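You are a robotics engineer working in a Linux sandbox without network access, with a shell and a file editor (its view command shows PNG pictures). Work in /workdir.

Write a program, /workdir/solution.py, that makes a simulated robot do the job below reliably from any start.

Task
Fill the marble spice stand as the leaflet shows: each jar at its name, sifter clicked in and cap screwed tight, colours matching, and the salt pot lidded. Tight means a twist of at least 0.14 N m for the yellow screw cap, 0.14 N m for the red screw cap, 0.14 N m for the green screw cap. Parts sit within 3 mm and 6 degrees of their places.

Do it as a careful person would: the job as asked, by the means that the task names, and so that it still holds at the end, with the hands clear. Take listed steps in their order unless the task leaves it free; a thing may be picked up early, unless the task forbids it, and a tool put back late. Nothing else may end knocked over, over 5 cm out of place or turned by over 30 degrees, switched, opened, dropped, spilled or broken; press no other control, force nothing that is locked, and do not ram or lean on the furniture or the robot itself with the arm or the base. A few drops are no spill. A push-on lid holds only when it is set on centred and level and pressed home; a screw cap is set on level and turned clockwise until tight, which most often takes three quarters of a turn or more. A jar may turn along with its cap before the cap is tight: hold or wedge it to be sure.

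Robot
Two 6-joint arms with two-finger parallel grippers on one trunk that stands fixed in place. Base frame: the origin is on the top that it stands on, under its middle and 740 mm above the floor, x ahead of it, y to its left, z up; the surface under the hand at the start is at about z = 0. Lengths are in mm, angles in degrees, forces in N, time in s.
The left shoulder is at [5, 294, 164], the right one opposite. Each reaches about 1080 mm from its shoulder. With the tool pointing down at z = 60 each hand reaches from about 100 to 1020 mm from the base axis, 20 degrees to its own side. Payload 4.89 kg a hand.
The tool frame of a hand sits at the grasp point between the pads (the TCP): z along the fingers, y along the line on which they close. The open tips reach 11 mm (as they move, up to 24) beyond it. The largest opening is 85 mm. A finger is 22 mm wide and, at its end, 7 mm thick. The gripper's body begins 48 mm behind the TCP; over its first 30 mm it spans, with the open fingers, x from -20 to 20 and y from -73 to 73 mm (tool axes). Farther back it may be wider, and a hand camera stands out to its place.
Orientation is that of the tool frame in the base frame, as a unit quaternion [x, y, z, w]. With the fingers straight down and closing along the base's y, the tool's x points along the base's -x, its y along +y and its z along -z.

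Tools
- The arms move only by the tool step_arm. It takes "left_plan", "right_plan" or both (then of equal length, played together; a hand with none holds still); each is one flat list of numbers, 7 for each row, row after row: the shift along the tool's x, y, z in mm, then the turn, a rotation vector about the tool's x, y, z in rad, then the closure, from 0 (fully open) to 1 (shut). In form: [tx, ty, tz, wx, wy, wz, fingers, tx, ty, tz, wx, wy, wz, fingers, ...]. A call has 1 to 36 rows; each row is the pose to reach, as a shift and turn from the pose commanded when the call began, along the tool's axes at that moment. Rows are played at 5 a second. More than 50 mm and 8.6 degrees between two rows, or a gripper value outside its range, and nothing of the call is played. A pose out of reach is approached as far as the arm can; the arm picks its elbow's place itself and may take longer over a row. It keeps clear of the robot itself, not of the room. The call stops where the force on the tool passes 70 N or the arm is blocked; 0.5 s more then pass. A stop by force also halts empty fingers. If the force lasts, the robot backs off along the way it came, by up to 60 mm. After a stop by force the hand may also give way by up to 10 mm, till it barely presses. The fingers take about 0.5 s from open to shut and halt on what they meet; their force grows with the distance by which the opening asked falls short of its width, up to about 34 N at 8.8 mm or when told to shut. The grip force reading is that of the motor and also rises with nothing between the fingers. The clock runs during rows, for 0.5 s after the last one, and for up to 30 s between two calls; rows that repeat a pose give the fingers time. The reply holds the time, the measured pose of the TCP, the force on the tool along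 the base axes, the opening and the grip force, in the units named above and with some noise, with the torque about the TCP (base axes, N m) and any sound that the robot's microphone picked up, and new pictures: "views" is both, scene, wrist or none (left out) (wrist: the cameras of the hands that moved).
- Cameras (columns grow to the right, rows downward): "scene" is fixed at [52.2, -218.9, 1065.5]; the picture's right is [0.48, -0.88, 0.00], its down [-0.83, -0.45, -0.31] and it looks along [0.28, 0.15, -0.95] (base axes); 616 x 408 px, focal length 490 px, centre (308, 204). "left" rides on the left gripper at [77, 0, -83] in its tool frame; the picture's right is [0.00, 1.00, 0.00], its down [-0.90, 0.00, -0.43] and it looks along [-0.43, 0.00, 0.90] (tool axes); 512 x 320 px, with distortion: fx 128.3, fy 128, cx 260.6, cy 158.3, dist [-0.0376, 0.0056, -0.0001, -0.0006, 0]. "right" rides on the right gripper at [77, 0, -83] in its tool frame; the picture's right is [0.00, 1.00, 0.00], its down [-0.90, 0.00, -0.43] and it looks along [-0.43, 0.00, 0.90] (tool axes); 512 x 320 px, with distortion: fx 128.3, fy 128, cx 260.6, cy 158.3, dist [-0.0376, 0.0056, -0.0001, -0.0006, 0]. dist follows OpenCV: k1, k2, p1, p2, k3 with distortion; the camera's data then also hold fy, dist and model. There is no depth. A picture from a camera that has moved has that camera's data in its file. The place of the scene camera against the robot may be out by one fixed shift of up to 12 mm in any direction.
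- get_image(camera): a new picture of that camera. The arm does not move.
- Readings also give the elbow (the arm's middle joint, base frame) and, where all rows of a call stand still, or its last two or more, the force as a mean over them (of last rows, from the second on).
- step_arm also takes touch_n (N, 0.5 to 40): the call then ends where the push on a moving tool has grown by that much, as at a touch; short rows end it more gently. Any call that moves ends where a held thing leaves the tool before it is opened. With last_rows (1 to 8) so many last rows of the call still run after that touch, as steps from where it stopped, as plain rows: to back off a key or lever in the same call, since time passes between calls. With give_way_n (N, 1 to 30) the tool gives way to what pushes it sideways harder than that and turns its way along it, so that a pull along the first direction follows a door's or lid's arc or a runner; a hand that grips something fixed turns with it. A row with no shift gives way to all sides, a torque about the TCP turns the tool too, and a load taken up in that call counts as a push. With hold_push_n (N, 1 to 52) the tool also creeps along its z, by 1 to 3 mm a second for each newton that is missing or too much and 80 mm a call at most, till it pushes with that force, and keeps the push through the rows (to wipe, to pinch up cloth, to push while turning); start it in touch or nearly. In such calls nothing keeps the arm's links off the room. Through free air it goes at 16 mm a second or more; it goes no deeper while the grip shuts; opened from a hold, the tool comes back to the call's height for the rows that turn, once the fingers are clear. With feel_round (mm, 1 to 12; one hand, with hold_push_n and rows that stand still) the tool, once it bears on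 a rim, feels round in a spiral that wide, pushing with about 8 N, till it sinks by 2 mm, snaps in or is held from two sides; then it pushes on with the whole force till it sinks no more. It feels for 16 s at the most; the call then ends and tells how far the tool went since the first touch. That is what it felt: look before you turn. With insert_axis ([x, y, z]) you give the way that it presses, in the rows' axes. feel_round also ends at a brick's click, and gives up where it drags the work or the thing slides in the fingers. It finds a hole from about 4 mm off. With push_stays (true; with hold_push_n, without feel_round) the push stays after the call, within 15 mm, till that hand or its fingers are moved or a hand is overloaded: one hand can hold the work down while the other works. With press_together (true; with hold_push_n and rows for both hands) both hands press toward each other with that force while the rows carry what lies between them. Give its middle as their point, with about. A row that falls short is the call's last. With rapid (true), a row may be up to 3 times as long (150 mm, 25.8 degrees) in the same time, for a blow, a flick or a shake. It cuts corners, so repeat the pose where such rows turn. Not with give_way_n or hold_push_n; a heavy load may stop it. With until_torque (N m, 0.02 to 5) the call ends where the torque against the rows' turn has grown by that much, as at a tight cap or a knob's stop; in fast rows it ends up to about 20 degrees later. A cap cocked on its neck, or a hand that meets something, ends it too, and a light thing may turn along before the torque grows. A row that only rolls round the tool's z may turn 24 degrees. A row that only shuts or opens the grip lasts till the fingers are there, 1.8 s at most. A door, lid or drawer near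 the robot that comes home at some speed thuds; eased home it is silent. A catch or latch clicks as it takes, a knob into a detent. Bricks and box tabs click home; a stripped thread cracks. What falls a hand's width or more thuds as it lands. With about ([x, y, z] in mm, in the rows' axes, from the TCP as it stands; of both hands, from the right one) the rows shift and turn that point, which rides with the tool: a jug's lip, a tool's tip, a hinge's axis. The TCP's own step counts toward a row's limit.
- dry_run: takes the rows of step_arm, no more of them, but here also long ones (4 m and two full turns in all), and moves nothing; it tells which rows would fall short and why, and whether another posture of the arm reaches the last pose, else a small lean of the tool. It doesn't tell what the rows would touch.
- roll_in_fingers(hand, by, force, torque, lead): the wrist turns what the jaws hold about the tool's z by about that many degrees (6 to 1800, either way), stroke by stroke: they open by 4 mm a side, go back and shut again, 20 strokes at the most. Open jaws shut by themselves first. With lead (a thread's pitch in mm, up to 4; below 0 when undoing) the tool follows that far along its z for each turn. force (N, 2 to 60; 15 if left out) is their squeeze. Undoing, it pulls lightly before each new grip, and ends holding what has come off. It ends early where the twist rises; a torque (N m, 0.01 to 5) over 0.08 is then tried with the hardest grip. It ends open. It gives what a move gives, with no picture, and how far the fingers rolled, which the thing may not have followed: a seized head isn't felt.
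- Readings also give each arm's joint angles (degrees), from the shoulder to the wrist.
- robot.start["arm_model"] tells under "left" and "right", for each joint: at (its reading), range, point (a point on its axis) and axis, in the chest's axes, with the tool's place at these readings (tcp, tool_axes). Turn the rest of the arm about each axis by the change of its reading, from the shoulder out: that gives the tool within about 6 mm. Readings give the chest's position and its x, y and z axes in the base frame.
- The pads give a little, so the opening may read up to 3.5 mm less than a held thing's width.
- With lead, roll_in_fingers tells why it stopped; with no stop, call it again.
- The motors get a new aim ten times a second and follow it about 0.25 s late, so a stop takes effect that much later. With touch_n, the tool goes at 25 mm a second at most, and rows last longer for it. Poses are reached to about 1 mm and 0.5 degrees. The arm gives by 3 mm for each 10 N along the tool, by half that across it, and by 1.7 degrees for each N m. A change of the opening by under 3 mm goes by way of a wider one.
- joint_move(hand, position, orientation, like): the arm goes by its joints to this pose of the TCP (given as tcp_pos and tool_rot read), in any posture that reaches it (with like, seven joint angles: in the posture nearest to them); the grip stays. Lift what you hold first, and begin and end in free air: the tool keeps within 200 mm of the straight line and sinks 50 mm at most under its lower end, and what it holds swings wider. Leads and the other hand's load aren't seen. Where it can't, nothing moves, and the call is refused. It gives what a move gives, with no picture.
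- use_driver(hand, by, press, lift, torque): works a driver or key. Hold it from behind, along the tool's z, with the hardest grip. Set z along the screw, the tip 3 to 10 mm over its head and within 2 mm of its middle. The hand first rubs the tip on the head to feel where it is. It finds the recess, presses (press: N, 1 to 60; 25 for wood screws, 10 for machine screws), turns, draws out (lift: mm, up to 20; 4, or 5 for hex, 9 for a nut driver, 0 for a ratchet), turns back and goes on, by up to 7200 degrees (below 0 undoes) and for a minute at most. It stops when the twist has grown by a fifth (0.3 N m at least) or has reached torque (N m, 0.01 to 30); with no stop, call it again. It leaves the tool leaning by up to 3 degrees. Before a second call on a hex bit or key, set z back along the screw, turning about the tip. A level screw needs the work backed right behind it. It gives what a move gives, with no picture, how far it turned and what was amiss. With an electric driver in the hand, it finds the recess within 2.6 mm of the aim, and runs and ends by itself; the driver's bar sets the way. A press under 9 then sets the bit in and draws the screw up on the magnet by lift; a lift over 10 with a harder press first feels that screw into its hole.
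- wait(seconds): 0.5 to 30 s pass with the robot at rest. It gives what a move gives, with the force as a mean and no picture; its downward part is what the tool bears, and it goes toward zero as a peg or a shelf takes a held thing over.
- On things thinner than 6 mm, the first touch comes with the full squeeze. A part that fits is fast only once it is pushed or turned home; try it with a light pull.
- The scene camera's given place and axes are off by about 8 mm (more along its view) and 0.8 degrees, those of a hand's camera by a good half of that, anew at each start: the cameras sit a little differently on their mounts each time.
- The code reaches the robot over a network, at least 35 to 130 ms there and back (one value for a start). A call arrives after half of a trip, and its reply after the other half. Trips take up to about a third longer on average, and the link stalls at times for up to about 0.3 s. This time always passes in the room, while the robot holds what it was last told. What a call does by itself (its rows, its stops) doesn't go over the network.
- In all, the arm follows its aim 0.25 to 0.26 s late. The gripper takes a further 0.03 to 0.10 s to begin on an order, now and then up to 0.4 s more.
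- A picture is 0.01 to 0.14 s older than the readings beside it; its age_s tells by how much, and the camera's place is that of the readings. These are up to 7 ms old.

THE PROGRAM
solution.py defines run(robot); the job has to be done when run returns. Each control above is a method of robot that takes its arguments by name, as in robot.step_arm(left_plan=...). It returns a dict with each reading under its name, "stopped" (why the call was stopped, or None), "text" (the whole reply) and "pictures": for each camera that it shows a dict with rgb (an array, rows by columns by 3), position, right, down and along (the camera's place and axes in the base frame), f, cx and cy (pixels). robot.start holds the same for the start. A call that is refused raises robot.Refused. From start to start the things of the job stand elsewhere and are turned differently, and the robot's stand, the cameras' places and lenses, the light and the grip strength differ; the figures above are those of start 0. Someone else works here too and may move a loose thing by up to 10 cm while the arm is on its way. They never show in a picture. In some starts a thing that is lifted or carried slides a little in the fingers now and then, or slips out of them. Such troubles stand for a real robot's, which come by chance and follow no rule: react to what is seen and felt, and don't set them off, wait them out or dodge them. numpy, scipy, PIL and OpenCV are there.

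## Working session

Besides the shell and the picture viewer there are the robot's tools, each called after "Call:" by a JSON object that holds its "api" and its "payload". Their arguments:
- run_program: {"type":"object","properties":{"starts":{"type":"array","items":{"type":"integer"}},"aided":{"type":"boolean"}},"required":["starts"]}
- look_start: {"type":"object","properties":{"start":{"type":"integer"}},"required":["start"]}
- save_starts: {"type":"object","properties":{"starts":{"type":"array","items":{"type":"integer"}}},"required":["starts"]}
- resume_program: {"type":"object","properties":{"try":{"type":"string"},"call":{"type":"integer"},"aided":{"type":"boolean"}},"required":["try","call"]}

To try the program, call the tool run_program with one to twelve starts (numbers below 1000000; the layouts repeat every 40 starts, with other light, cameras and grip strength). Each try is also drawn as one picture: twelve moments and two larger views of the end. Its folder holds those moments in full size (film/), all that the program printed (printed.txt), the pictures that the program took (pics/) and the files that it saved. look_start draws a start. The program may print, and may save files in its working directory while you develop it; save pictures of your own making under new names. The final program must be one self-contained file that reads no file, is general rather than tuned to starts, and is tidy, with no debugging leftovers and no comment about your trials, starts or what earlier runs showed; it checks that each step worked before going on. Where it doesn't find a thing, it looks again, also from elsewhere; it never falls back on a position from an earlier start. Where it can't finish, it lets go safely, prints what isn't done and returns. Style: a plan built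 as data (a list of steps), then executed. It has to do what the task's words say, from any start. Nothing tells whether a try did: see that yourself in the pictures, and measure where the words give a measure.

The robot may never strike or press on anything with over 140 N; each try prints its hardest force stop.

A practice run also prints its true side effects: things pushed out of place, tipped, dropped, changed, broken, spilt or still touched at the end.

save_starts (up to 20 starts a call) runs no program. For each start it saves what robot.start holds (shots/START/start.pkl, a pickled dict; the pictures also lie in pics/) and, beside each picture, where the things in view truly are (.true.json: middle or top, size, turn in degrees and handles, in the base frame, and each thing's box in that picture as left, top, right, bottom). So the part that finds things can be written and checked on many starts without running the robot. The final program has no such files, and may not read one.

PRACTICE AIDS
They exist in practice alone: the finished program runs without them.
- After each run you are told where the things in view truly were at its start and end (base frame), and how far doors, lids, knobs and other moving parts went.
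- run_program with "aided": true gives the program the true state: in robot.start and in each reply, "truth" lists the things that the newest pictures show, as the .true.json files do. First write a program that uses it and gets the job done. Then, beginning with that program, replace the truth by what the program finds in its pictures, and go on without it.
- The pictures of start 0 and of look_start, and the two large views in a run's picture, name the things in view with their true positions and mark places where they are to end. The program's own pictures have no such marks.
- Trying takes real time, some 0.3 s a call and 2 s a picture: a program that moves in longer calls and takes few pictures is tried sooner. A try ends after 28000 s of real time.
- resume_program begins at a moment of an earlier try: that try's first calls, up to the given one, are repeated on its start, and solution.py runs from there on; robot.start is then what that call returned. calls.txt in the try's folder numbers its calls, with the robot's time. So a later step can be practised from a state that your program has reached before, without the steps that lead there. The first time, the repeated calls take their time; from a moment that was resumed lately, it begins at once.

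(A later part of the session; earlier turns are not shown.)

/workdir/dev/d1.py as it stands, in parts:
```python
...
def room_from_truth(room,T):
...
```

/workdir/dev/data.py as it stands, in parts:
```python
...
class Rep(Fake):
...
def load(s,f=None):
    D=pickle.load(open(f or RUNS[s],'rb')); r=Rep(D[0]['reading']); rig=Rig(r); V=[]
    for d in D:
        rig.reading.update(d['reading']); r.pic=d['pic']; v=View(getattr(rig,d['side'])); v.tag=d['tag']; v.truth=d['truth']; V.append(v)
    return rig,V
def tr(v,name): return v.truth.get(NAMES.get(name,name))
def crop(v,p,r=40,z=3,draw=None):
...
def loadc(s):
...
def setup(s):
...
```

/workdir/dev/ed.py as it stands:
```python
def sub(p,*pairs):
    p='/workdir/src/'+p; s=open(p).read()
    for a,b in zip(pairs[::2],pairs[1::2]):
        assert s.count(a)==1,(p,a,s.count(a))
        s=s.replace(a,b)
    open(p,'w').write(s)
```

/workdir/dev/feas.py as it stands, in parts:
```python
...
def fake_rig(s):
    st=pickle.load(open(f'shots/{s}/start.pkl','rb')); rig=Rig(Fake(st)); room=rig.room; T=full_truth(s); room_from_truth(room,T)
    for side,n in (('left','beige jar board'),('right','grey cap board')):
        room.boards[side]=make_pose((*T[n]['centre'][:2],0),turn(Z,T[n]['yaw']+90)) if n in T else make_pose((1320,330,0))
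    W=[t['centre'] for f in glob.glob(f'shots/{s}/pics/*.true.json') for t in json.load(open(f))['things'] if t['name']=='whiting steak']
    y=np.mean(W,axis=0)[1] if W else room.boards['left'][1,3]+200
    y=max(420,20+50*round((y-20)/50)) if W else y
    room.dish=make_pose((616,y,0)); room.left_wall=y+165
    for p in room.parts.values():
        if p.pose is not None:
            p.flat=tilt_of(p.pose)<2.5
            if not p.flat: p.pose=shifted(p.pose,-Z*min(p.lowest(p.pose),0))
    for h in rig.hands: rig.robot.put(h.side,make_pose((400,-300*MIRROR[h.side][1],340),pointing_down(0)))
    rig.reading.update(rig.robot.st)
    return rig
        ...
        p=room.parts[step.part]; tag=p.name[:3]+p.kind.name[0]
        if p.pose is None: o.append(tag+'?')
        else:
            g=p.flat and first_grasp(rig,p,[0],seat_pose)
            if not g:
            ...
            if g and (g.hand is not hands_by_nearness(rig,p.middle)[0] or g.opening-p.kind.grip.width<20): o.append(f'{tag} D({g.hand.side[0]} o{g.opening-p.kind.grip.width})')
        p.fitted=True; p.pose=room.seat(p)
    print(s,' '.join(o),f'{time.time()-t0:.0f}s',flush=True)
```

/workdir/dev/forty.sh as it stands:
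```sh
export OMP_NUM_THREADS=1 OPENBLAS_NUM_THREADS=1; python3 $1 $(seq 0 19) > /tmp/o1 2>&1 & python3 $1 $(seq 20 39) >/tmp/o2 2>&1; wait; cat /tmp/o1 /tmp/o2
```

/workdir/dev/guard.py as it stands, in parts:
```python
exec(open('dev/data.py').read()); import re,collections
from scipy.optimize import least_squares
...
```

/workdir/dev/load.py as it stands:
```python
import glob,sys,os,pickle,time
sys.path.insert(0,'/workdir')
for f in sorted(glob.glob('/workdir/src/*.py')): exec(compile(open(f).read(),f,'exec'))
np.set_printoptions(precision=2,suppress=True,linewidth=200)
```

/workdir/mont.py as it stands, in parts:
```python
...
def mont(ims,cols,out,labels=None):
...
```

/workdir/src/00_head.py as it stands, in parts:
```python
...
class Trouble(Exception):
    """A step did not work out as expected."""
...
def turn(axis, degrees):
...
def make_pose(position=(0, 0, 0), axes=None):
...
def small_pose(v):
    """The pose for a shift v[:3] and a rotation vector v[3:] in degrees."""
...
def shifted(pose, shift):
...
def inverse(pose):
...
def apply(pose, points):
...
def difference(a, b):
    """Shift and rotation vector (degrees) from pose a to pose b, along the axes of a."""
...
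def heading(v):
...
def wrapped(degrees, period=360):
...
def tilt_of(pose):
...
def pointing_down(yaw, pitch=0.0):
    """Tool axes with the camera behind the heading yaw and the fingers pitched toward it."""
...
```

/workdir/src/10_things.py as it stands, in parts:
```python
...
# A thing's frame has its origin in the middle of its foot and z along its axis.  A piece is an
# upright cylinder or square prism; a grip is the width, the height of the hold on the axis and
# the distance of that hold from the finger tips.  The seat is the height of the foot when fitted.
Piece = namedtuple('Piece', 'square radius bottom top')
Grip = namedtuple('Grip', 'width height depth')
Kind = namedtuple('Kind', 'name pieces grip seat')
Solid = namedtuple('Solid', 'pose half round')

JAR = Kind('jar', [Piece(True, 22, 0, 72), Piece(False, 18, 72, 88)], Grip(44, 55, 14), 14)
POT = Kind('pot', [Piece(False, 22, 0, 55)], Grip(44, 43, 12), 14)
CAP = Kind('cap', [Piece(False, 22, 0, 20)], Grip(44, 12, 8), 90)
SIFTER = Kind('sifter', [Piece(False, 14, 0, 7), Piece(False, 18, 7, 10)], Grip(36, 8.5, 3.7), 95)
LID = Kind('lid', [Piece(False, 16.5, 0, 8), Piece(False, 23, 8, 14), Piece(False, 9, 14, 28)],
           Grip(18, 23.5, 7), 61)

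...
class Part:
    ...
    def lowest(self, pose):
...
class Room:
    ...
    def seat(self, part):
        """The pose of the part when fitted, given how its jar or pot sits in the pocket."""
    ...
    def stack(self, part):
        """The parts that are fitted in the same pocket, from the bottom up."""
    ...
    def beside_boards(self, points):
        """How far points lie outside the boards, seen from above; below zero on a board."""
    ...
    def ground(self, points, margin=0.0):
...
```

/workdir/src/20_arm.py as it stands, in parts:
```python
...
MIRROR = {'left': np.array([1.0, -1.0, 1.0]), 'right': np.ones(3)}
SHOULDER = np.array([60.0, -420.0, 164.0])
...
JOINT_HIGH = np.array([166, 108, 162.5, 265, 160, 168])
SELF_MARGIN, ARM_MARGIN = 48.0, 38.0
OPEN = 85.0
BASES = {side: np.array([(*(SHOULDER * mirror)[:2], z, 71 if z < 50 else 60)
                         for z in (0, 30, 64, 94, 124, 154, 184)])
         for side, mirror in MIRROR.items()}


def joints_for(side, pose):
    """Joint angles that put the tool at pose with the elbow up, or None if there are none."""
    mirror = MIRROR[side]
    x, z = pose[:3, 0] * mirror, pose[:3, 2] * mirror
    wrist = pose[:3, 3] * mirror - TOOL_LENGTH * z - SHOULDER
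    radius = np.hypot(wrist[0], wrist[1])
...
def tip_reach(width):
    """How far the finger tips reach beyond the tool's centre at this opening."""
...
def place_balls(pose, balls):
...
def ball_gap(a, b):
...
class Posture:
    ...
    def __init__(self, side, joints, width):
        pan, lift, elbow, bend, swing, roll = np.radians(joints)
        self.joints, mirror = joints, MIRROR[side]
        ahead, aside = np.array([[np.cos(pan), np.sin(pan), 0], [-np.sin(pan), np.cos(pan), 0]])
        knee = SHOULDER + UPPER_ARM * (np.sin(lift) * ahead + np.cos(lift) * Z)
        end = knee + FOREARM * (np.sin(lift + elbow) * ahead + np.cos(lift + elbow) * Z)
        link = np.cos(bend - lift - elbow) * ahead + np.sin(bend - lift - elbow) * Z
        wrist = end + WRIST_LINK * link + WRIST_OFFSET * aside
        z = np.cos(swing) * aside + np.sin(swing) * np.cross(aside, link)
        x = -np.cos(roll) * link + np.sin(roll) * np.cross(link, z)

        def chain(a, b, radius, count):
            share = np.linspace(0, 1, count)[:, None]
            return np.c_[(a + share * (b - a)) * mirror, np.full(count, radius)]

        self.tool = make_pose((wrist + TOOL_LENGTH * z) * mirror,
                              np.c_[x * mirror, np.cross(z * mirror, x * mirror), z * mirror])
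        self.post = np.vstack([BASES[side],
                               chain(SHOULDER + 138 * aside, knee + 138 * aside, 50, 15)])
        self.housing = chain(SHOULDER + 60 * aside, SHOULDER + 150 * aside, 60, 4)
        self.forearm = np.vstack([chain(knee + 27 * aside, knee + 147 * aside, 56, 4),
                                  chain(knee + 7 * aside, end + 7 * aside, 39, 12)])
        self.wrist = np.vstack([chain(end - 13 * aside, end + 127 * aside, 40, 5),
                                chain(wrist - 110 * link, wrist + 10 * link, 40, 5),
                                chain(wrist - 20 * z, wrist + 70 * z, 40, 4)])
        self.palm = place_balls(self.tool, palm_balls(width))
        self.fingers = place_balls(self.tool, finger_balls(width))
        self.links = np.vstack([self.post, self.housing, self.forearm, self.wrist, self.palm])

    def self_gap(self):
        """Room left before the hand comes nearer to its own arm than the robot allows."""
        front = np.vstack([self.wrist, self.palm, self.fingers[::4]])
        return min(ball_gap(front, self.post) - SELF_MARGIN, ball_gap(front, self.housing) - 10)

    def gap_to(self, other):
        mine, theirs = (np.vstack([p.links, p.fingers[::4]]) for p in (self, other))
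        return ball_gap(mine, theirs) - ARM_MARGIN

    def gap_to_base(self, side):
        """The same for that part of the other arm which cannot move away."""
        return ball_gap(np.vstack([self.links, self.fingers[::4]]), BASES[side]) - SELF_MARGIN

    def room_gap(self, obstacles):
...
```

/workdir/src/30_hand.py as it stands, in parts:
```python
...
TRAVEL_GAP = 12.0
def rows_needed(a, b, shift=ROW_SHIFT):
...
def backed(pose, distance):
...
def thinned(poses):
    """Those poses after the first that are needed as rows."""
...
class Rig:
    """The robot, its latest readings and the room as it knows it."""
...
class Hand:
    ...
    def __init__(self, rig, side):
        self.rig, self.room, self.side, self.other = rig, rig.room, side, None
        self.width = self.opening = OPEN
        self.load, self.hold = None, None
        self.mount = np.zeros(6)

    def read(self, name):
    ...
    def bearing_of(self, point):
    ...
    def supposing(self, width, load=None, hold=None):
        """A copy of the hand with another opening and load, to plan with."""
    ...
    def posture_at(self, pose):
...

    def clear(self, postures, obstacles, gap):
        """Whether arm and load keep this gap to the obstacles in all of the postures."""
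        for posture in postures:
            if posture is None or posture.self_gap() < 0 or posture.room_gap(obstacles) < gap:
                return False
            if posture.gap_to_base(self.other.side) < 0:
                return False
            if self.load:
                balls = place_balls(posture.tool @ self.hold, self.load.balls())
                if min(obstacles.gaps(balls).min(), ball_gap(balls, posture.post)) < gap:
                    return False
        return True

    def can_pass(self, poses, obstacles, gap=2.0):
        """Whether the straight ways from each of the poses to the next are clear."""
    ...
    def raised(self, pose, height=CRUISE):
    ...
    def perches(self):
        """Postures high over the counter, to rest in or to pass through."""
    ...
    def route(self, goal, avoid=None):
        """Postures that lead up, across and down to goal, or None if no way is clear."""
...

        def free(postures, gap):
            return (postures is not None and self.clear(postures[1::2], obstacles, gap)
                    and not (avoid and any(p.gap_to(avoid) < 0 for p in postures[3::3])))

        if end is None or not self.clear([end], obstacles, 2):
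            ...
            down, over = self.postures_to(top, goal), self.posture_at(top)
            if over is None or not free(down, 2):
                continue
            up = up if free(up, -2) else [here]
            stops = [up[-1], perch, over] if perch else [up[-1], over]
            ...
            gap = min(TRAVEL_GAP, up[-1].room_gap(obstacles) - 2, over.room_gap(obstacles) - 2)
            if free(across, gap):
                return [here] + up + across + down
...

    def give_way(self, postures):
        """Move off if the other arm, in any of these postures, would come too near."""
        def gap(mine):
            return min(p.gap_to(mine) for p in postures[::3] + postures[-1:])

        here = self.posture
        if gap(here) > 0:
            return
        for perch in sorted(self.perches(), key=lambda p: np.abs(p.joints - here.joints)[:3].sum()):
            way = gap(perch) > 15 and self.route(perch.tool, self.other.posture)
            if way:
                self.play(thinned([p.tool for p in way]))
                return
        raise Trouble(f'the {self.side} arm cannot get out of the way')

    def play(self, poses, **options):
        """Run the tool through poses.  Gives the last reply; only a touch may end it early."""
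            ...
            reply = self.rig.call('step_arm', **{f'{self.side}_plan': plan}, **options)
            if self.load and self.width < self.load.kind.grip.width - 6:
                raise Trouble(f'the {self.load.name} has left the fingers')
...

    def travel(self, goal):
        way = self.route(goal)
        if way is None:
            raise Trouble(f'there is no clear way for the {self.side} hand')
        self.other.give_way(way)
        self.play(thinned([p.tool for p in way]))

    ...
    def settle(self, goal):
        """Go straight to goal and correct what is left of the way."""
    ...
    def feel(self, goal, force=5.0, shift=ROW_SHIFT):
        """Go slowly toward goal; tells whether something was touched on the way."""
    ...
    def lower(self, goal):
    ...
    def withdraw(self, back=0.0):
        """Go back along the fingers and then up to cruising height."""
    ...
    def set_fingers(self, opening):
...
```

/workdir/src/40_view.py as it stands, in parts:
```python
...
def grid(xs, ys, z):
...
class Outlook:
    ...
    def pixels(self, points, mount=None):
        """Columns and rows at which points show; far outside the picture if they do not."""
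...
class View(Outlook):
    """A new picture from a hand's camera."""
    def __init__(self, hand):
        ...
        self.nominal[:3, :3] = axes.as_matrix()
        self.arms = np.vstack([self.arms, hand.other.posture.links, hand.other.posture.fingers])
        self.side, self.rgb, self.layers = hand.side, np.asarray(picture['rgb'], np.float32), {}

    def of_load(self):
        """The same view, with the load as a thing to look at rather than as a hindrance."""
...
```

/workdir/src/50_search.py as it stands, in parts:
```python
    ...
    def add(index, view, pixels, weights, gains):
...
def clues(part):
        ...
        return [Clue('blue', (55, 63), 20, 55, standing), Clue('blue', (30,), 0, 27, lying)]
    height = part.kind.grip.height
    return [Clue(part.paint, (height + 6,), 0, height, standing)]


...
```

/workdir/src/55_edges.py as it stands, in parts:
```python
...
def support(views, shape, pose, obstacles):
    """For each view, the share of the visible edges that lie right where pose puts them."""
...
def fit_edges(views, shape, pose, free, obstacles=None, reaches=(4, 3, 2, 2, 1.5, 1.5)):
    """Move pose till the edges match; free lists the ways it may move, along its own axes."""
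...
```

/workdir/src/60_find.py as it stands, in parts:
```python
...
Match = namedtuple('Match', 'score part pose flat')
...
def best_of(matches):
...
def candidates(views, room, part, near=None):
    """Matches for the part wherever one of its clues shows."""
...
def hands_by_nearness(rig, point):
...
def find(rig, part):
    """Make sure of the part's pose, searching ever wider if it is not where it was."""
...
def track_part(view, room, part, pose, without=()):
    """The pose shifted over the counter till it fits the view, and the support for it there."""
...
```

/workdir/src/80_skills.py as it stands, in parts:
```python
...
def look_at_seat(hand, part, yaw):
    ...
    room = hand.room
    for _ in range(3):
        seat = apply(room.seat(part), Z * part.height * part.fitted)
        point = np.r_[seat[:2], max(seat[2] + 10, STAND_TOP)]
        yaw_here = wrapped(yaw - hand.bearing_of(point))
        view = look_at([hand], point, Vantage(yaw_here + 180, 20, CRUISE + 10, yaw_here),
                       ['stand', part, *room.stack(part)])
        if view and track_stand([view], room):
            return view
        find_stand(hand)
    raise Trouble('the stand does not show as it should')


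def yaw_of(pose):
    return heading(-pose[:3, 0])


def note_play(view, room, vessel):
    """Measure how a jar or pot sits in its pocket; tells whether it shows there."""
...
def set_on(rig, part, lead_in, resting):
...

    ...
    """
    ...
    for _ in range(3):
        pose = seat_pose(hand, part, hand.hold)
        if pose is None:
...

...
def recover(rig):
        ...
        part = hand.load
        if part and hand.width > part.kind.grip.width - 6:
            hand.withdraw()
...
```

```bash
cd /workdir && cat > /tmp/e.py <<'E'
exec(open('/workdir/dev/ed.py').read())
sub('20_arm.py',
'''SELF_MARGIN, ARM_MARGIN = 48.0, 38.0
OPEN = 85.0
BASES = {side: np.array([(*(SHOULDER * mirror)[:2], z, 71 if z < 50 else 60)
                         for z in (0, 30, 64, 94, 124, 154, 184)])
         for side, mirror in MIRROR.items()}
''','''OPEN = 85.0
BASES = {side: np.array([(*(SHOULDER * mirror)[:2], z, 65 if z < 60 else 51)
                         for z in (0, 24, 48, 78, 108, 138, 168, 198)])
         for side, mirror in MIRROR.items()}
# The robot keeps these balls, which stand for the open hand, a margin away from its own body.
GUARDED = np.array([(x, side * y, 10.6, 0) for x in (-11, 11) for y in (42.5, 49.5)
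                    for side in (1, -1)]
                   + [(0, 57, -47, 21), (0, -57, -47, 21), (0, 0, -95, 47), (0, 0, -135, 42),
                      (82, 0, -105, 18)])
SELF_MARGIN, ARM_MARGIN = 40.0, 36.0
''',
'''        self.post = np.vstack([BASES[side],
                               chain(SHOULDER + 138 * aside, knee + 138 * aside, 50, 15)])
''','''        self.upper_arm = chain(SHOULDER + 138 * aside, knee + 138 * aside, 52, 18)
        self.post = np.vstack([BASES[side], self.upper_arm])
''',
'''        self.links = np.vstack([self.post, self.housing, self.forearm, self.wrist, self.palm])
''','''        self.front = np.vstack([self.wrist, place_balls(self.tool, GUARDED)])
        self.links = np.vstack([self.upper_arm, self.housing, self.forearm, self.front])
''',
'''        front = np.vstack([self.wrist, self.palm, self.fingers[::4]])
        return min(ball_gap(front, self.post) - SELF_MARGIN, ball_gap(front, self.housing) - 10)

    def gap_to(self, other):
        mine, theirs = (np.vstack([p.links, p.fingers[::4]]) for p in (self, other))
        return ball_gap(mine, theirs) - ARM_MARGIN

    def gap_to_base(self, side):
        """The same for that part of the other arm which cannot move away."""
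        return ball_gap(np.vstack([self.links, self.fingers[::4]]), BASES[side]) - SELF_MARGIN
''','''        return min(ball_gap(self.front, self.post) - SELF_MARGIN,
                   ball_gap(self.front, self.housing) - 10,
                   ball_gap(self.links, self.other_base) - SELF_MARGIN - 2)

    def gap_to(self, other):
        return ball_gap(self.links, other.links) - ARM_MARGIN
''',
'''        self.joints, mirror = joints, MIRROR[side]
''','''        self.joints, mirror = joints, MIRROR[side]
        self.other_base = BASES[side] * [1, -1, 1, 1]
''',
"nearer to its own arm than the robot allows","nearer to the robot's body than it is allowed to")
sub('30_hand.py',
'''    def clear(self, postures, obstacles, gap):
        """Whether arm and load keep this gap to the obstacles in all of the postures."""
        for posture in postures:
            if posture is None or posture.self_gap() < 0 or posture.room_gap(obstacles) < gap:
                return False
            if posture.gap_to_base(self.other.side) < 0:
                return False
''','''    def clear(self, postures, obstacles, gap, spare=0.0):
        """Whether arm and load keep gap to the obstacles, and spare to the robot, throughout."""
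        for posture in postures:
            if posture is None or posture.self_gap() < spare or posture.room_gap(obstacles) < gap:
                return False
''',
'''        def free(postures, gap):
            return (postures is not None and self.clear(postures[1::2], obstacles, gap)
''','''        def free(postures, gap, spare):
            return (postures is not None and self.clear(postures[1::2], obstacles, gap, spare)
''',
"not free(down, 2):","not free(down, 2, 0):","free(up, -2) else","free(up, -2, -3) else",
'''            if free(across, gap):''','''            spare = min(TRAVEL_GAP, up[-1].self_gap() - 1, over.self_gap() - 1)
            if free(across, gap, spare):''',
'''    def give_way(self, postures):
        """Move off if the other arm, in any of these postures, would come too near."""
        def gap(mine):
            return min(p.gap_to(mine) for p in postures[::3] + postures[-1:])

        here = self.posture
        if gap(here) > 0:
            return
        for perch in sorted(self.perches(), key=lambda p: np.abs(p.joints - here.joints)[:3].sum()):
            way = gap(perch) > 15 and self.route(perch.tool, self.other.posture)
            if way:
                self.play(thinned([p.tool for p in way]))
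                return
''','''    def refuges(self, postures):
        """Postures that leave room for the other arm in all of these; None stands for staying."""
        def gap(mine):
            return min(p.gap_to(mine) for p in postures[::3] + postures[-1:])

        here, obstacles = self.posture, self.room.obstacles([self.load])
        if gap(here) > 0:
            return [None]
        costs = {perch: np.abs(perch.joints - here.joints)[:3].sum() - 8 * min(gap(perch), 40)
                 for perch in self.perches() if gap(perch) > 0 and self.clear([perch], obstacles, 12)}
        return sorted(costs, key=costs.get)

    def give_way(self, postures):
        """Move off if the other arm, in any of these postures, would come too near."""
        for perch in self.refuges(postures):
            if perch is None:
                return
            way = self.route(perch.tool, self.other.posture)
            if way:
                self.play(thinned([p.tool for p in way]))
                return
''',
"self.load, self.hold = None, None","self.load, self.hold, self.grip = None, None, None",
"self.load.kind.grip.width - 6","self.grip.width - 6",
'''    def travel(self, goal):
        way = self.route(goal)
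        if way is None:
            raise Trouble(f'there is no clear way for the {self.side} hand')
        self.other.give_way(way)
''','''    def travel(self, goal, onward=()):
        """Go to goal by a clear way, with room made for the poses that are to follow it."""
        way = self.route(goal)
        if way is None:
            raise Trouble(f'there is no clear way for the {self.side} hand')
        self.other.give_way(way + [p for p in map(self.posture_at, onward) if p] * 3)
''')
sub('40_view.py',"hand.other.posture.links, hand.other.posture.fingers])","hand.other.posture.links, hand.other.posture.palm])")
sub('10_things.py',
'''# upright cylinder or square prism; a grip is the width, the height of the hold on the axis and
# the distance of that hold from the finger tips.  The seat is the height of the foot when fitted.''',
'''# upright cylinder or square prism.  A grip has a width, a height on the axis, a distance from the
# finger tips and the step by which it can be turned; the first is the one to fit the thing with.
# The seat is the height of the foot above the counter once the thing is fitted.''',
"'width height depth')","'width height depth step')","'name pieces grip seat')","'name pieces grips seat')",
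"Piece(False, 18, 72, 88)], Grip(44, 55, 14), 14)","Piece(False, 18, 72, 88)],\n           [Grip(44, 55, 14, 90), Grip(36, 82, 6, 15)], 14)",
"Grip(44, 43, 12), 14)","[Grip(44, 43, 12, 15)], 14)","Grip(44, 12, 8), 90)","[Grip(44, 12, 8, 15)], 90)",
"Piece(False, 18, 7, 10)], Grip(36, 8.5, 3.7), 95)","Piece(False, 18, 7, 10)],\n              [Grip(36, 8.5, 3.7, 15)], 95)","Grip(18, 23.5, 7), 61)","[Grip(18, 23.5, 7, 15)], 61)")
sub('50_search.py',"part.kind.grip.height","part.kind.grips[0].height")
E
python3 /tmp/e.py
cat > src/70_grasp.py <<'E'
# --------------------------------------------------------------------- picking up and setting down

# A grasp is a hand, a grip, the opening to come with, the tool's pose and the part's pose in it.
Grasp = namedtuple('Grasp', 'hand grip opening pose hold')

LEANS = [0] + [side * lean for lean in (15, 30, 40, 50, 60, 70, 80, 90) for side in (1, -1)]


def holding(grip, lean):
    """The pose in the tool of a part gripped with the fingers leaning so far from its axis.

    Leaning fingers take it nearer to their lower corner.  None if too little of them would bear.
    """
    angle, aside = np.radians(abs(lean)), 4.0 * np.sign(lean)
    depth = min(grip.depth, (grip.depth + 2.6 - 7 * np.sin(angle)) / max(np.cos(angle), 0.01))
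    axes = pointing_down(0, lean)
    place = Z * grip.height - axes @ (aside, 0, tip_reach(grip.width) - depth)
    return inverse(make_pose(place, axes)) if depth > 1.8 else None


def standoff(part, hold):
    """How far the fingers must go back to be well clear of a part held thus."""
    return tip_reach(0) - apply(hold, part.corners())[:, 2].min() + 12


def spun(pose, yaw):
    return pose @ make_pose(axes=turn(Z, yaw))


def yaw_of(pose):
    return heading(np.cross(pose[:3, 1], Z))


def awkwardness(hand, pose, obstacles):
    """A cost for bending the wrist and for coming near to things; infinite if out of reach."""
    posture = hand.posture_at(pose)
    if not hand.clear([posture], obstacles, 2):
        return np.inf
    yaw = wrapped(yaw_of(pose) - hand.bearing_of(pose[:3, 3]))
    return (abs(yaw) / 90 + (180 - tilt_of(pose)) / 40
            + max(16 - posture.room_gap(obstacles), 0) / 5 + max(12 - posture.self_gap(), 0) / 5)


def above_ground(room, pose, widths):
    """Whether the corners of the finger tips stay off counter and boards at these openings."""
    corners = apply(pose, [(x, side * (width / 2 + out), tip_reach(width)) for width in widths
                           for x in (-11, 11) for side in (-1, 1) for out in (0, 7.5)])
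    return np.all(corners[:, 2] > room.ground(corners, 3) + 0.8)


def way_in(hand, pose, back):
    return [hand.raised(backed(pose, back)), backed(pose, back), pose]


def grasps(rig, part, grips, leans):
    """The possible grasps with these grips and leans, the best first."""
    room, options = rig.room, []
    obstacles = room.obstacles([part])
    for (rank, hand), grip, lean, slack in itertools.product(
            enumerate(hands_by_nearness(rig, part.middle)), grips, leans, (24, 12)):
        hold, opening = holding(grip, lean), grip.width + slack
        for yaw in range(0, 360, grip.step) if hold is not None else ():
            pose = spun(part.pose, yaw) @ inverse(hold)
            if abs(pose[2, 1]) < 0.4 and above_ground(room, pose, (grip.width, opening)):
                repeats = sum(np.exp(-rows_needed(pose, old) / 4) for old in part.tried)
                cost = (awkwardness(hand.supposing(opening), pose, obstacles) + 2 * rank
                        + 2 * grips.index(grip) + abs(lean) / 25 + 6 * abs(pose[2, 1])
                        + (24 - slack) / 6 + 3 * repeats)
                options += [(cost, Grasp(hand, grip, opening, pose, hold))] * int(cost < np.inf)
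    for _, grasp in sorted(options, key=lambda option: option[0]):
        hand = grasp.hand.supposing(grasp.opening)
        laden = hand.supposing(grasp.grip.width, part, grasp.hold)
        way = way_in(hand, grasp.pose, standoff(part, grasp.hold))
        if (hand.can_pass(way, obstacles)
                and laden.can_pass([way[1], laden.raised(way[1])], obstacles, -2)
                and hand.other.refuges([hand.posture_at(pose) for pose in way] * 3)):
            yield grasp


def seat_pose(hand, part, grip, hold):
    """The best pose for the tool to bring the part, held thus, to its seat; None if none works."""
    room = hand.room
    obstacles = room.obstacles([part, *room.stack(part)])
    laden, bare = hand.supposing(grip.width, part, hold), hand.supposing(grip.width + 12)
    poses = [spun(room.seat(part), yaw) @ inverse(hold) for yaw in range(0, 360, grip.step)]
    costs = np.array([awkwardness(bare, pose, obstacles) for pose in poses])
    if part.kind is CAP:
        costs = np.max([np.roll(costs, steps) for steps in range(-6, 7)], axis=0) + costs / 10
    for cost, pose in sorted(zip(costs, poses), key=lambda option: option[0]):
        if cost < np.inf and bare.can_pass([laden.raised(pose), pose], obstacles):
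            return pose
    return None


def free_spots(room, part):
    """Level places with room around them and in easy reach, the nearest to the part first."""
    points = grid(range(220, 541, 20), range(-480, 481, 20), 0).reshape(-1, 3)
    points[:, 2] = room.ground(points)
    gaps = room.obstacles([part]).gaps(np.c_[points + 12 * Z, np.zeros(len(points))])
    distances = np.linalg.norm((points - part.middle)[:, :2], axis=1)
    from_base = np.hypot(points[:, 0] - SHOULDER[0], np.abs(points[:, 1]) + SHOULDER[1])
    good = ((gaps > 55) & (np.abs(room.beside_boards(points)) > 34) & (from_base > 265)
            & (distances > 40))
    chosen = []
    for point in points[good][np.argsort((distances - 4 * np.minimum(gaps, 100))[good])]:
        if all(np.linalg.norm(point - other) > 50 for other in chosen):
            chosen.append(point)
    return chosen[:12]


def rest_pose(hand, part, grip, hold, tilt=0):
    """A pose for the tool that puts the part, held thus, on a free spot; None if none works.

    With a tilt of 90 the part is laid down, its top toward the arm so that it can be raised next.
    """
    room = hand.room
    obstacles, back = room.obstacles([part]), standoff(part, hold)
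    laden, bare = hand.supposing(grip.width, part, hold), hand.supposing(grip.width + 16)
    for spot in free_spots(room, part):
        poses = []
        for yaw, spin in (itertools.product((180, 150, 210), (0, 180)) if tilt else
                          itertools.product(range(0, 360, 30), [0])):
            axes = turn(Z, hand.bearing_of(spot) + yaw) @ turn(Y, tilt) @ turn(Z, spin)
            pose = make_pose(spot - axes[:, 2] * part.height / 2, axes)
            poses.append(shifted(pose, Z * (spot[2] - part.lowest(pose))) @ inverse(hold))
        for pose in sorted(poses, key=lambda pose: awkwardness(bare, pose, obstacles)):
            if (above_ground(room, pose, [grip.width])
                    and bare.can_pass(way_in(bare, pose, back), obstacles, 6)
                    and laden.can_pass([laden.raised(pose), pose], obstacles, 6)):
                return pose
    return None


def pick(part, grasp):
    hand, room, back = grasp.hand, grasp.hand.room, standoff(part, grasp.hold)
    part.tried.append(grasp.pose)
    hand.set_fingers(grasp.opening)
    top, before, pose = way_in(hand, grasp.pose, back)
    hand.travel(top, [before, pose])
    hand.lower(before)
    expected = grasp.pose @ grasp.hold
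    seen, agreed = track_part(View(hand), room, part, expected)
    if agreed < 0.4 or np.linalg.norm(difference(expected, seen)[:3]) > 5:
        raise Trouble(f'the {part.name} is not where it was')
    part.pose = seen if part.flat else expected
    pose = part.pose @ inverse(grasp.hold)
    hand.settle(backed(pose, back))
    hand.lower(pose)
    hand.settle(pose)
    hand.set_fingers(0)
    if abs(hand.width - grasp.grip.width) > 3:
        raise Trouble(f'the fingers have not closed on the {part.name} as they should')
    hand.load, hand.grip, hand.hold = part, grasp.grip, inverse(hand.pose) @ part.pose
    hand.hold[1, 3] -= apply(hand.hold, Z * grasp.grip.height)[1]
    hand.withdraw(back)


def check_hold(hand, view):
    """Follow the load if it has slid in the fingers."""
    part, view = hand.load, view.of_load()
    shape, pivot = partial(part_edges, part), make_pose(Z * hand.grip.height)

    def match(pose):
        return Match(np.mean(support([view], shape, pose, None) or [0]), part, pose, False)

    def fit(change):
        start = view.tool @ hand.hold @ pivot @ small_pose(change) @ inverse(pivot)
        return match(fit_edges([view], shape, start, (0, 2, 4), None, (4, 3, 2, 1.5, 1.5)))

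    kept, best = match(view.tool @ hand.hold), fit(np.zeros(6))
    if best.score < 0.7:
        best = best_of([best] + [fit((x, 0, z, 0, tilt, 0)) for x in (-4, 0, 4)
                                 for z in (0, -5, -10) for tilt in (-12, 0, 12)])
    if best.score > kept.score + 0.2:
        hand.hold = inverse(view.tool) @ best.pose


def release(hand, slack=12):
    hand.load.pose, hand.load = hand.pose @ hand.hold, None
    hand.set_fingers(hand.grip.width + slack)


def set_down(hand):
    """Put the load on a free, level spot, upright if it can be done, and let go of it."""
    part = hand.load
    check_hold(hand, View(hand))
    poses = (rest_pose(hand, part, hand.grip, hand.hold, tilt) for tilt in (0, 90))
    pose = next((pose for pose in poses if pose is not None), None)
    if pose is None:
        raise Trouble(f'there is no place to set the {part.name} down')
    hand.travel(hand.raised(pose), [pose])
    hand.lower(shifted(pose, Z * 14))
    hand.feel(shifted(pose, Z * -10), 3, shift=2)
    release(hand, 16)
    hand.withdraw(standoff(part, hand.hold))


def first_grasp(choices, part, destination):
    """The first of the grasps for which the destination function finds a pose for the tool."""
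    failed = set()
    for grasp in choices:
        key = grasp.hand, grasp.hold.tobytes()
        if key not in failed and destination(grasp.hand, part, grasp.grip, grasp.hold) is not None:
            return grasp
        failed.add(key)
    return None


def direct_grasp(rig, part):
    return part.flat and first_grasp(grasps(rig, part, part.kind.grips[:1], [0]), part, seat_pose)


def staging_grasp(rig, part):
    grasp = first_grasp(grasps(rig, part, part.kind.grips, LEANS), part, rest_pose)
    if grasp is None and tilt_of(part.pose) > 45:
        choices = grasps(rig, part, part.kind.grips[:1], LEANS)
        return first_grasp(choices, part, partial(rest_pose, tilt=90))
    return grasp


def fetch(rig, part):
    """Get the part squarely into a hand that can reach its seat, and give that hand.

    A part that leans, lies or is hard to get at is first stood on a free spot.
    """
    for _ in range(4):
        find(rig, part)
        grasp = direct_grasp(rig, part)
        if grasp:
            pick(part, grasp)
            return grasp.hand
        grasp = staging_grasp(rig, part)
        if grasp is None:
            raise Trouble(f'the {part.name} is out of reach')
        pick(part, grasp)
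        set_down(grasp.hand)
    raise Trouble(f'the {part.name} will not stand level')


E
python3 - <<'E'
exec(open('/workdir/dev/ed.py').read())
sub('80_skills.py','''def yaw_of(pose):
    return heading(-pose[:3, 0])


''','','part.kind.grip.width','hand.grip.width')
s=open('src/80_skills.py').read().replace('seat_pose(hand, part, hand.hold)','seat_pose(hand, part, hand.grip, hand.hold)'); open('src/80_skills.py','w').write(s)
s=open('dev/feas.py').read(); i=s.index("            g=p.flat and"); j=s.index("        p.fitted=True")
s=s[:i]+'''            for _ in range(3):
                g=direct_grasp(rig,p)
                if g: break
                g=staging_grasp(rig,p)
                if not g: o.append(tag+' NOGRASP'); break
                P=rest_pose(g.hand,p,g.grip,g.hold)
                if P is None: P=rest_pose(g.hand,p,g.grip,g.hold,90)
                lean=180-tilt_of(g.hold)
                if lean>20 or p.kind.grips.index(g.grip): o.append(f'{tag}({g.hand.side[0]} t{tilt_of(p.pose):.0f} l{lean:.0f}'+' neck'*p.kind.grips.index(g.grip)+')')
                p.pose=P@g.hold; p.flat=tilt_of(p.pose)<1
            else: o.append(tag+' NOSEAT')
'''+s[j:]
open('dev/feas.py','w').write(s)
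E
sh dev/forty.sh dev/feas.py
```

```text
0 yels(r t0 l40) 6s
1  3s
2 reds(r t0 l40) 7s
3 reds(r t0 l30) 3s
4 parj? 3s
5 yels(r t2 l30) reds(r t0 l30) 7s
6 turj(l t90 l80 neck) gres(r t35 l30) 12s
7  3s
8 parj? reds? 5s
9  4s
10 reds(r t21 l30) 4s
11  11s
12 parj(l t0 l30 neck) reds(r t0 l30) 5s
13  5s
14 papj(l t90 l70) reds(r t0 l30) 5s
15 parj(l t0 l40) reds NOGRASP 5s
16  6s
17 reds(r t0 l30) 3s
18 yels? reds(r t0 l30) 6s
19 reds(r t0 l30) 7s
20 yels? reds? yelc? 2s
21 parj(r t90 l90 neck) reds(r t0 l30) gres(l t24 l30) 10s
22 salp NOSEAT 28s
23 parj(l t0 l30) reds NOGRASP 6s
24 yels? reds(l t38 l40) 4s
25 gres? 8s
26 papj(l t90 l60) parj(l t0 l40) 9s
27 reds(r t0 l40) 4s
28  3s
29 yels(r t0 l40) reds? 3s
30 parj(l t0 l40) reds? 6s
31  4s
32 yels(r t0 l30) 3s
33  4s
34  3s
35 turj(r t90 l80) yels(r t0 l40) 4s
36 yelc(r t0 l30) 4s
37 papj(l t90 l80) 7s
38 papj(l t74 l40) 3s
39 parj NOGRASP 2s
```

```bash
cd /workdir && cat > /tmp/b.py <<'E'
__name__='x'; exec(open('dev/feas.py').read())
for s,n in ((55,'red sifter'),(6,'red sifter'),(6,'green sifter'),(50,'red sifter'),(6,'salt pot'),(39,'parsley jar'),(6,'turmeric jar'),(14,'paprika jar'),(21,'parsley jar'),(2,'paprika jar'),(38,'paprika jar')):
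    rig,V,W=setup(s); C=[v for v in V if v.tag==n]; p=rig.room.parts[n]; room_from_truth(rig.room,C[-1].truth); t=p.pose
    m=best_of(candidates(C,rig.room,p,p.middle)); print(s,n,'true axis',t[:3,2],'fit',m.pose[:3,2],'y',m.pose[:3,1],tr(C[-1],n)['yaw'],p.middle,'low',p.lowest(m.pose).round(1))
E
python3 /tmp/b.py
```

```text
Traceback (most recent call last):
  File "/tmp/b.py", line 3, in <module>
    rig,V,W=setup(s); C=[v for v in V if v.tag==n]; p=rig.room.parts[n]; room_from_truth(rig.room,C[-1].truth); t=p.pose
            ~~~~~^^^
  File "<string>", line 27, in setup
  File "<string>", line 19, in loadc
  File "<string>", line 9, in load
  File "/workdir/src/40_view.py", line 91, in __init__
    super().__init__(hand, hand.pose, hand.posture)
    ~~~~~~~~~~~~~~~~^^^^^^^^^^^^^^^^^^^^^^^^^^^^^^^
  File "/workdir/src/40_view.py", line 42, in __init__
    picture = hand.rig.robot.start['pictures'][hand.side]
              ~~~~~~~~~~~~~~~~~~~~^^^^^^^^^^^^
KeyError: 'pictures'
```

```bash
cd /workdir && python3 - <<'E'
s=open('dev/data.py').read()
s=s.replace("r=Rep(D[0]['reading']); rig=Rig(r); V=[]","r=Rep({**D[0]['reading'],'pictures':{d['side']:d['pic'] for d in D}}); rig=Rig(r); V=[]")
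s=s.replace("rig.reading.update(d['reading']); r.pic=d['pic']; v=View(getattr(rig,d['side']));","rig.reading.update(d['reading']); r.pic=d['pic']; h=getattr(rig,d['side']); h.load,h.hold=(rig.room.parts[d['load']],d['hold']) if d.get('load') else (None,None); v=View(h); v.d=d;")
open('dev/data.py','w').write(s)
E
python3 /tmp/b.py
```

```text
55 red sifter true axis [-0.19  0.38  0.91] fit [-0.4   0.05  0.92] y [-0.65 -0.72 -0.25] 117.0 [ 171. -364.   10.] low -2.8
6 red sifter true axis [0.29 0.39 0.87] fit [ 0.01 -0.48  0.88] y [ 0.99 -0.12 -0.07] 53.0 [ 246. -389.   11.] low -0.1
6 green sifter true axis [-0.52  0.23  0.82] fit [-0.02  0.51  0.86] y [-1.    0.02 -0.04] 156.0 [ 259. -159.   12.] low 0.5
50 red sifter true axis [-0.1  -0.34  0.93] fit [ 0.02 -0.35  0.94] y [ 0.7  -0.66 -0.26] -107.0 [ 234. -358.    9.] low -0.3
6 salt pot true axis [ 0.17 -0.26  0.95] fit [ 0.03 -0.3   0.95] y [0.83 0.54 0.14] -57.0 [363. 191.  33.] low 0.7
39 parsley jar true axis [-0.21  0.98  0.  ] fit [ 0.98  0.22 -0.  ] y [-0.22  0.98 -0.01] 102.0 [189. 326.  30.] low 7.3
6 turmeric jar true axis [ 0.99 -0.16  0.  ] fit [-0.99  0.15 -0.01] y [-0.15 -0.99 -0.01] -9.0 [143. 240.  22.] low 0.4
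14 paprika jar true axis [0.36 0.93 0.  ] fit [ 0.93 -0.36 -0.  ] y [ 0.36  0.93 -0.  ] 69.0 [514. 331.  22.] low -0.1
21 parsley jar true axis [0.07 1.   0.  ] fit [-1.    0.07 -0.01] y [-0.07 -1.    0.  ] 86.0 [154. 254.  22.] low 0.2
2 paprika jar true axis [ 0.18 -0.11  0.98] fit [0.1  0.17 0.98] y [-0.83  0.55 -0.01] -32.0 [415. 552.  47.] low -0.7
38 paprika jar true axis [-0.86  0.42  0.28] fit [ 0.87 -0.42  0.27] y [ 0.43  0.9  -0.01] 154.0 [451. 196.  33.] low 0.6
```

```bash
cd /workdir && cat > /tmp/b.py <<'E'
__name__='x'; exec(open('dev/feas.py').read())
L={}
for s,n in ((39,'parsley jar'),(6,'turmeric jar'),(14,'paprika jar'),(21,'parsley jar'),(38,'paprika jar'),(35,'turmeric jar'),(37,'paprika jar'),(26,'paprika jar')):
    rig,V,W=setup(s); C=[v for v in V if v.tag==n]; p=rig.room.parts[n]; room_from_truth(rig.room,C[-1].truth); t=p.pose
    L[s,n]=best_of(candidates(C,rig.room,p,p.middle)).pose
pickle.dump(L,open('dev/lying.pkl','wb'))
E
python3 /tmp/b.py; python3 - <<'E'
s=open('dev/feas.py').read()
s=s.replace("            if not p.flat: p.pose=shifted(p.pose,-Z*min(p.lowest(p.pose),0))","""            L=pickle.load(open('dev/lying.pkl','rb'))
            if (s,p.name) in L: p.pose=L[s,p.name]
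            elif not p.flat:
                m=p.middle; b=room.beside_boards(np.array([m,m+X,m+Y])); d=np.array([b[1]-b[0],b[2]-b[0],0])
                R=turn(np.cross(Z,d)+1e-6*X,tilt_of(p.pose))@turn(Z,heading(p.pose[:3,0])); p.pose=make_pose(m-R[:,2]*p.height/2,R)
                p.pose=shifted(p.pose,-Z*min(p.lowest(p.pose),0))""")
open('dev/feas.py','w').write(s)
exec(open('/workdir/dev/ed.py').read())
sub('70_grasp.py','''    grasp = first_grasp(grasps(rig, part, part.kind.grips, LEANS), part, rest_pose)
    if grasp is None and tilt_of(part.pose) > 45:
        choices = grasps(rig, part, part.kind.grips[:1], LEANS)
        return first_grasp(choices, part, partial(rest_pose, tilt=90))
    return grasp
''','''    """A grasp to stand the part on a free spot with, or else to lay it down there."""
    if tilt_of(part.pose) < 45:
        return first_grasp(grasps(rig, part, part.kind.grips, LEANS), part, rest_pose)
    grips = part.kind.grips[:1]
    return (first_grasp(grasps(rig, part, grips, LEANS), part, rest_pose)
            or first_grasp(grasps(rig, part, grips, CROSSWISE), part, partial(rest_pose, tilt=90)))
''','''LEANS = [0] + [side * lean for lean in (15, 30, 40, 50, 60, 70, 80, 90) for side in (1, -1)]
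''','''LEANS = [0] + [side * lean for lean in (15, 30, 40, 50, 60, 70) for side in (1, -1)]
CROSSWISE = [side * lean for lean in (75, 90, 105, 120, 135) for side in (1, -1)]
''',"max(np.cos(angle), 0.01)","max(abs(np.cos(angle)), 0.01)",
"+ 2 * grips.index(grip) + abs(lean) / 25","+ 2 * grips.index(grip) + abs(lean) / 40")
s=open('dev/feas.py').read()
s=s.replace("if lean>20 or","if lean>45 or").replace("print(s,","o and print(s,").replace("o.append(tag+'?')","pass")
open('dev/feas.py','w').write(s)
E
sh dev/forty.sh dev/feas.py
```

```text
6 turj(r t91 l90) turj(l t90 l70) 7s
12 parj(l t0 l40 neck) 4s
14 papj(l t90 l90) papj(l t90 l70) 4s
15 parj(l t0 l50 neck) 6s
21 parj(l t91 l135) parj(r t90 l70) 10s
22 salp NOSEAT 24s
26 papj(l t90 l90) papj(l t90 l70) 6s
35 turj(l t90 l120) turj(r t90 l60) 5s
37 papj(l t90 l70) 4s
38 papj(l t75 l75) papj(l t90 l105) papj(l t90 l90) papj NOSEAT 7s
```

```bash
cd /workdir && cat > /tmp/e.py <<'E'
exec(open('/workdir/dev/ed.py').read())
sub('70_grasp.py','''    Leaning fingers take it nearer to their lower corner.  None if too little of them would bear.
    """
    angle, aside = np.radians(abs(lean)), 4.0 * np.sign(lean)
    depth = min(grip.depth, (grip.depth + 2.6 - 7 * np.sin(angle)) / max(abs(np.cos(angle)), 0.01))
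''','''    In a shallow grip, leaning fingers bear near their lower corner.  None if too little bears.
    """
    angle, aside = np.radians(abs(lean)), 4.0 * np.sign(lean) * (grip.depth < 10)
    drop = grip.depth + 2.6 - (11 - abs(aside)) * np.sin(angle)
    depth = min(grip.depth, drop / max(abs(np.cos(angle)), 0.01))
''',"abs(lean) / 40","(lean / 45) ** 2","(180 - tilt_of(pose)) / 40","((180 - tilt_of(pose)) / 45) ** 2",
'''    With a tilt of 90 the part is laid down, its top toward the arm so that it can be raised next.
''','''    With a tilt of 90 the part is laid down, so that it is easy to raise from there.
''','''        poses = []
        for yaw, spin in (itertools.product((180, 150, 210), (0, 180)) if tilt else
                          itertools.product(range(0, 360, 30), [0])):
            axes = turn(Z, hand.bearing_of(spot) + yaw) @ turn(Y, tilt) @ turn(Z, spin)
            pose = make_pose(spot - axes[:, 2] * part.height / 2, axes)
            poses.append(shifted(pose, Z * (spot[2] - part.lowest(pose))) @ inverse(hold))
        for pose in sorted(poses, key=lambda pose: awkwardness(bare, pose, obstacles)):
            if (above_ground(room, pose, [grip.width])
''','''        options = []
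        for yaw, spin in itertools.product(range(0, 360, 30), (0, 180) if tilt else [0]):
            axes = turn(Z, yaw) @ turn(Y, tilt) @ turn(Z, spin)
            rest = make_pose(spot - axes[:, 2] * part.height / 2, axes)
            rest = shifted(rest, Z * (spot[2] - part.lowest(rest)))
            cost = awkwardness(bare, rest @ inverse(hold), obstacles)
            if tilt:
                raising = spun(rest, spin) @ inverse(holding(grip, -45))
                cost += min(awkwardness(h.supposing(grip.width + 24), raising, obstacles)
                            for h in hand.rig.hands)
            options.append((cost, rest @ inverse(hold)))
        for cost, pose in sorted(options, key=lambda option: option[0]):
            if (cost < np.inf and above_ground(room, pose, [grip.width])
''')
E
python3 /tmp/e.py; python3 dev/feas.py 6 14 21 26 35 37 38 39; python3 - <<'E'
exec(open('dev/data.py').read())
import glob
ims=[cv2.imread(glob.glob(f'shots/{s}/pics/*scene.png')[0])[...,::-1] for s in (22,24)]
rig,V=loadc(19)
for v in (V[3],V[4]):
    pts=[(x,y,z) for x in (0,72) for y in (-27,27) for z in (110,145)]
    ims.append(crop(v,(30,0,100),50,4.1,[(v.pixels(np.array(pts,float)),(255,0,0))]))
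mont([cv2.resize(i,(616,408)) if i.shape[1]>500 else cv2.copyMakeBorder(i[:408],0,0,0,616-i.shape[1],0) for i in ims],2,'v/c.png',['22','24','19a','19b'])
E
```

```text
6 turj NOGRASP 10s
14 papj NOGRASP 15s
21 parj NOGRASP 13s
26 papj NOGRASP 14s
35 turj NOGRASP 17s
37 papj(l t90 l70) 5s
38 papj NOGRASP 19s
```

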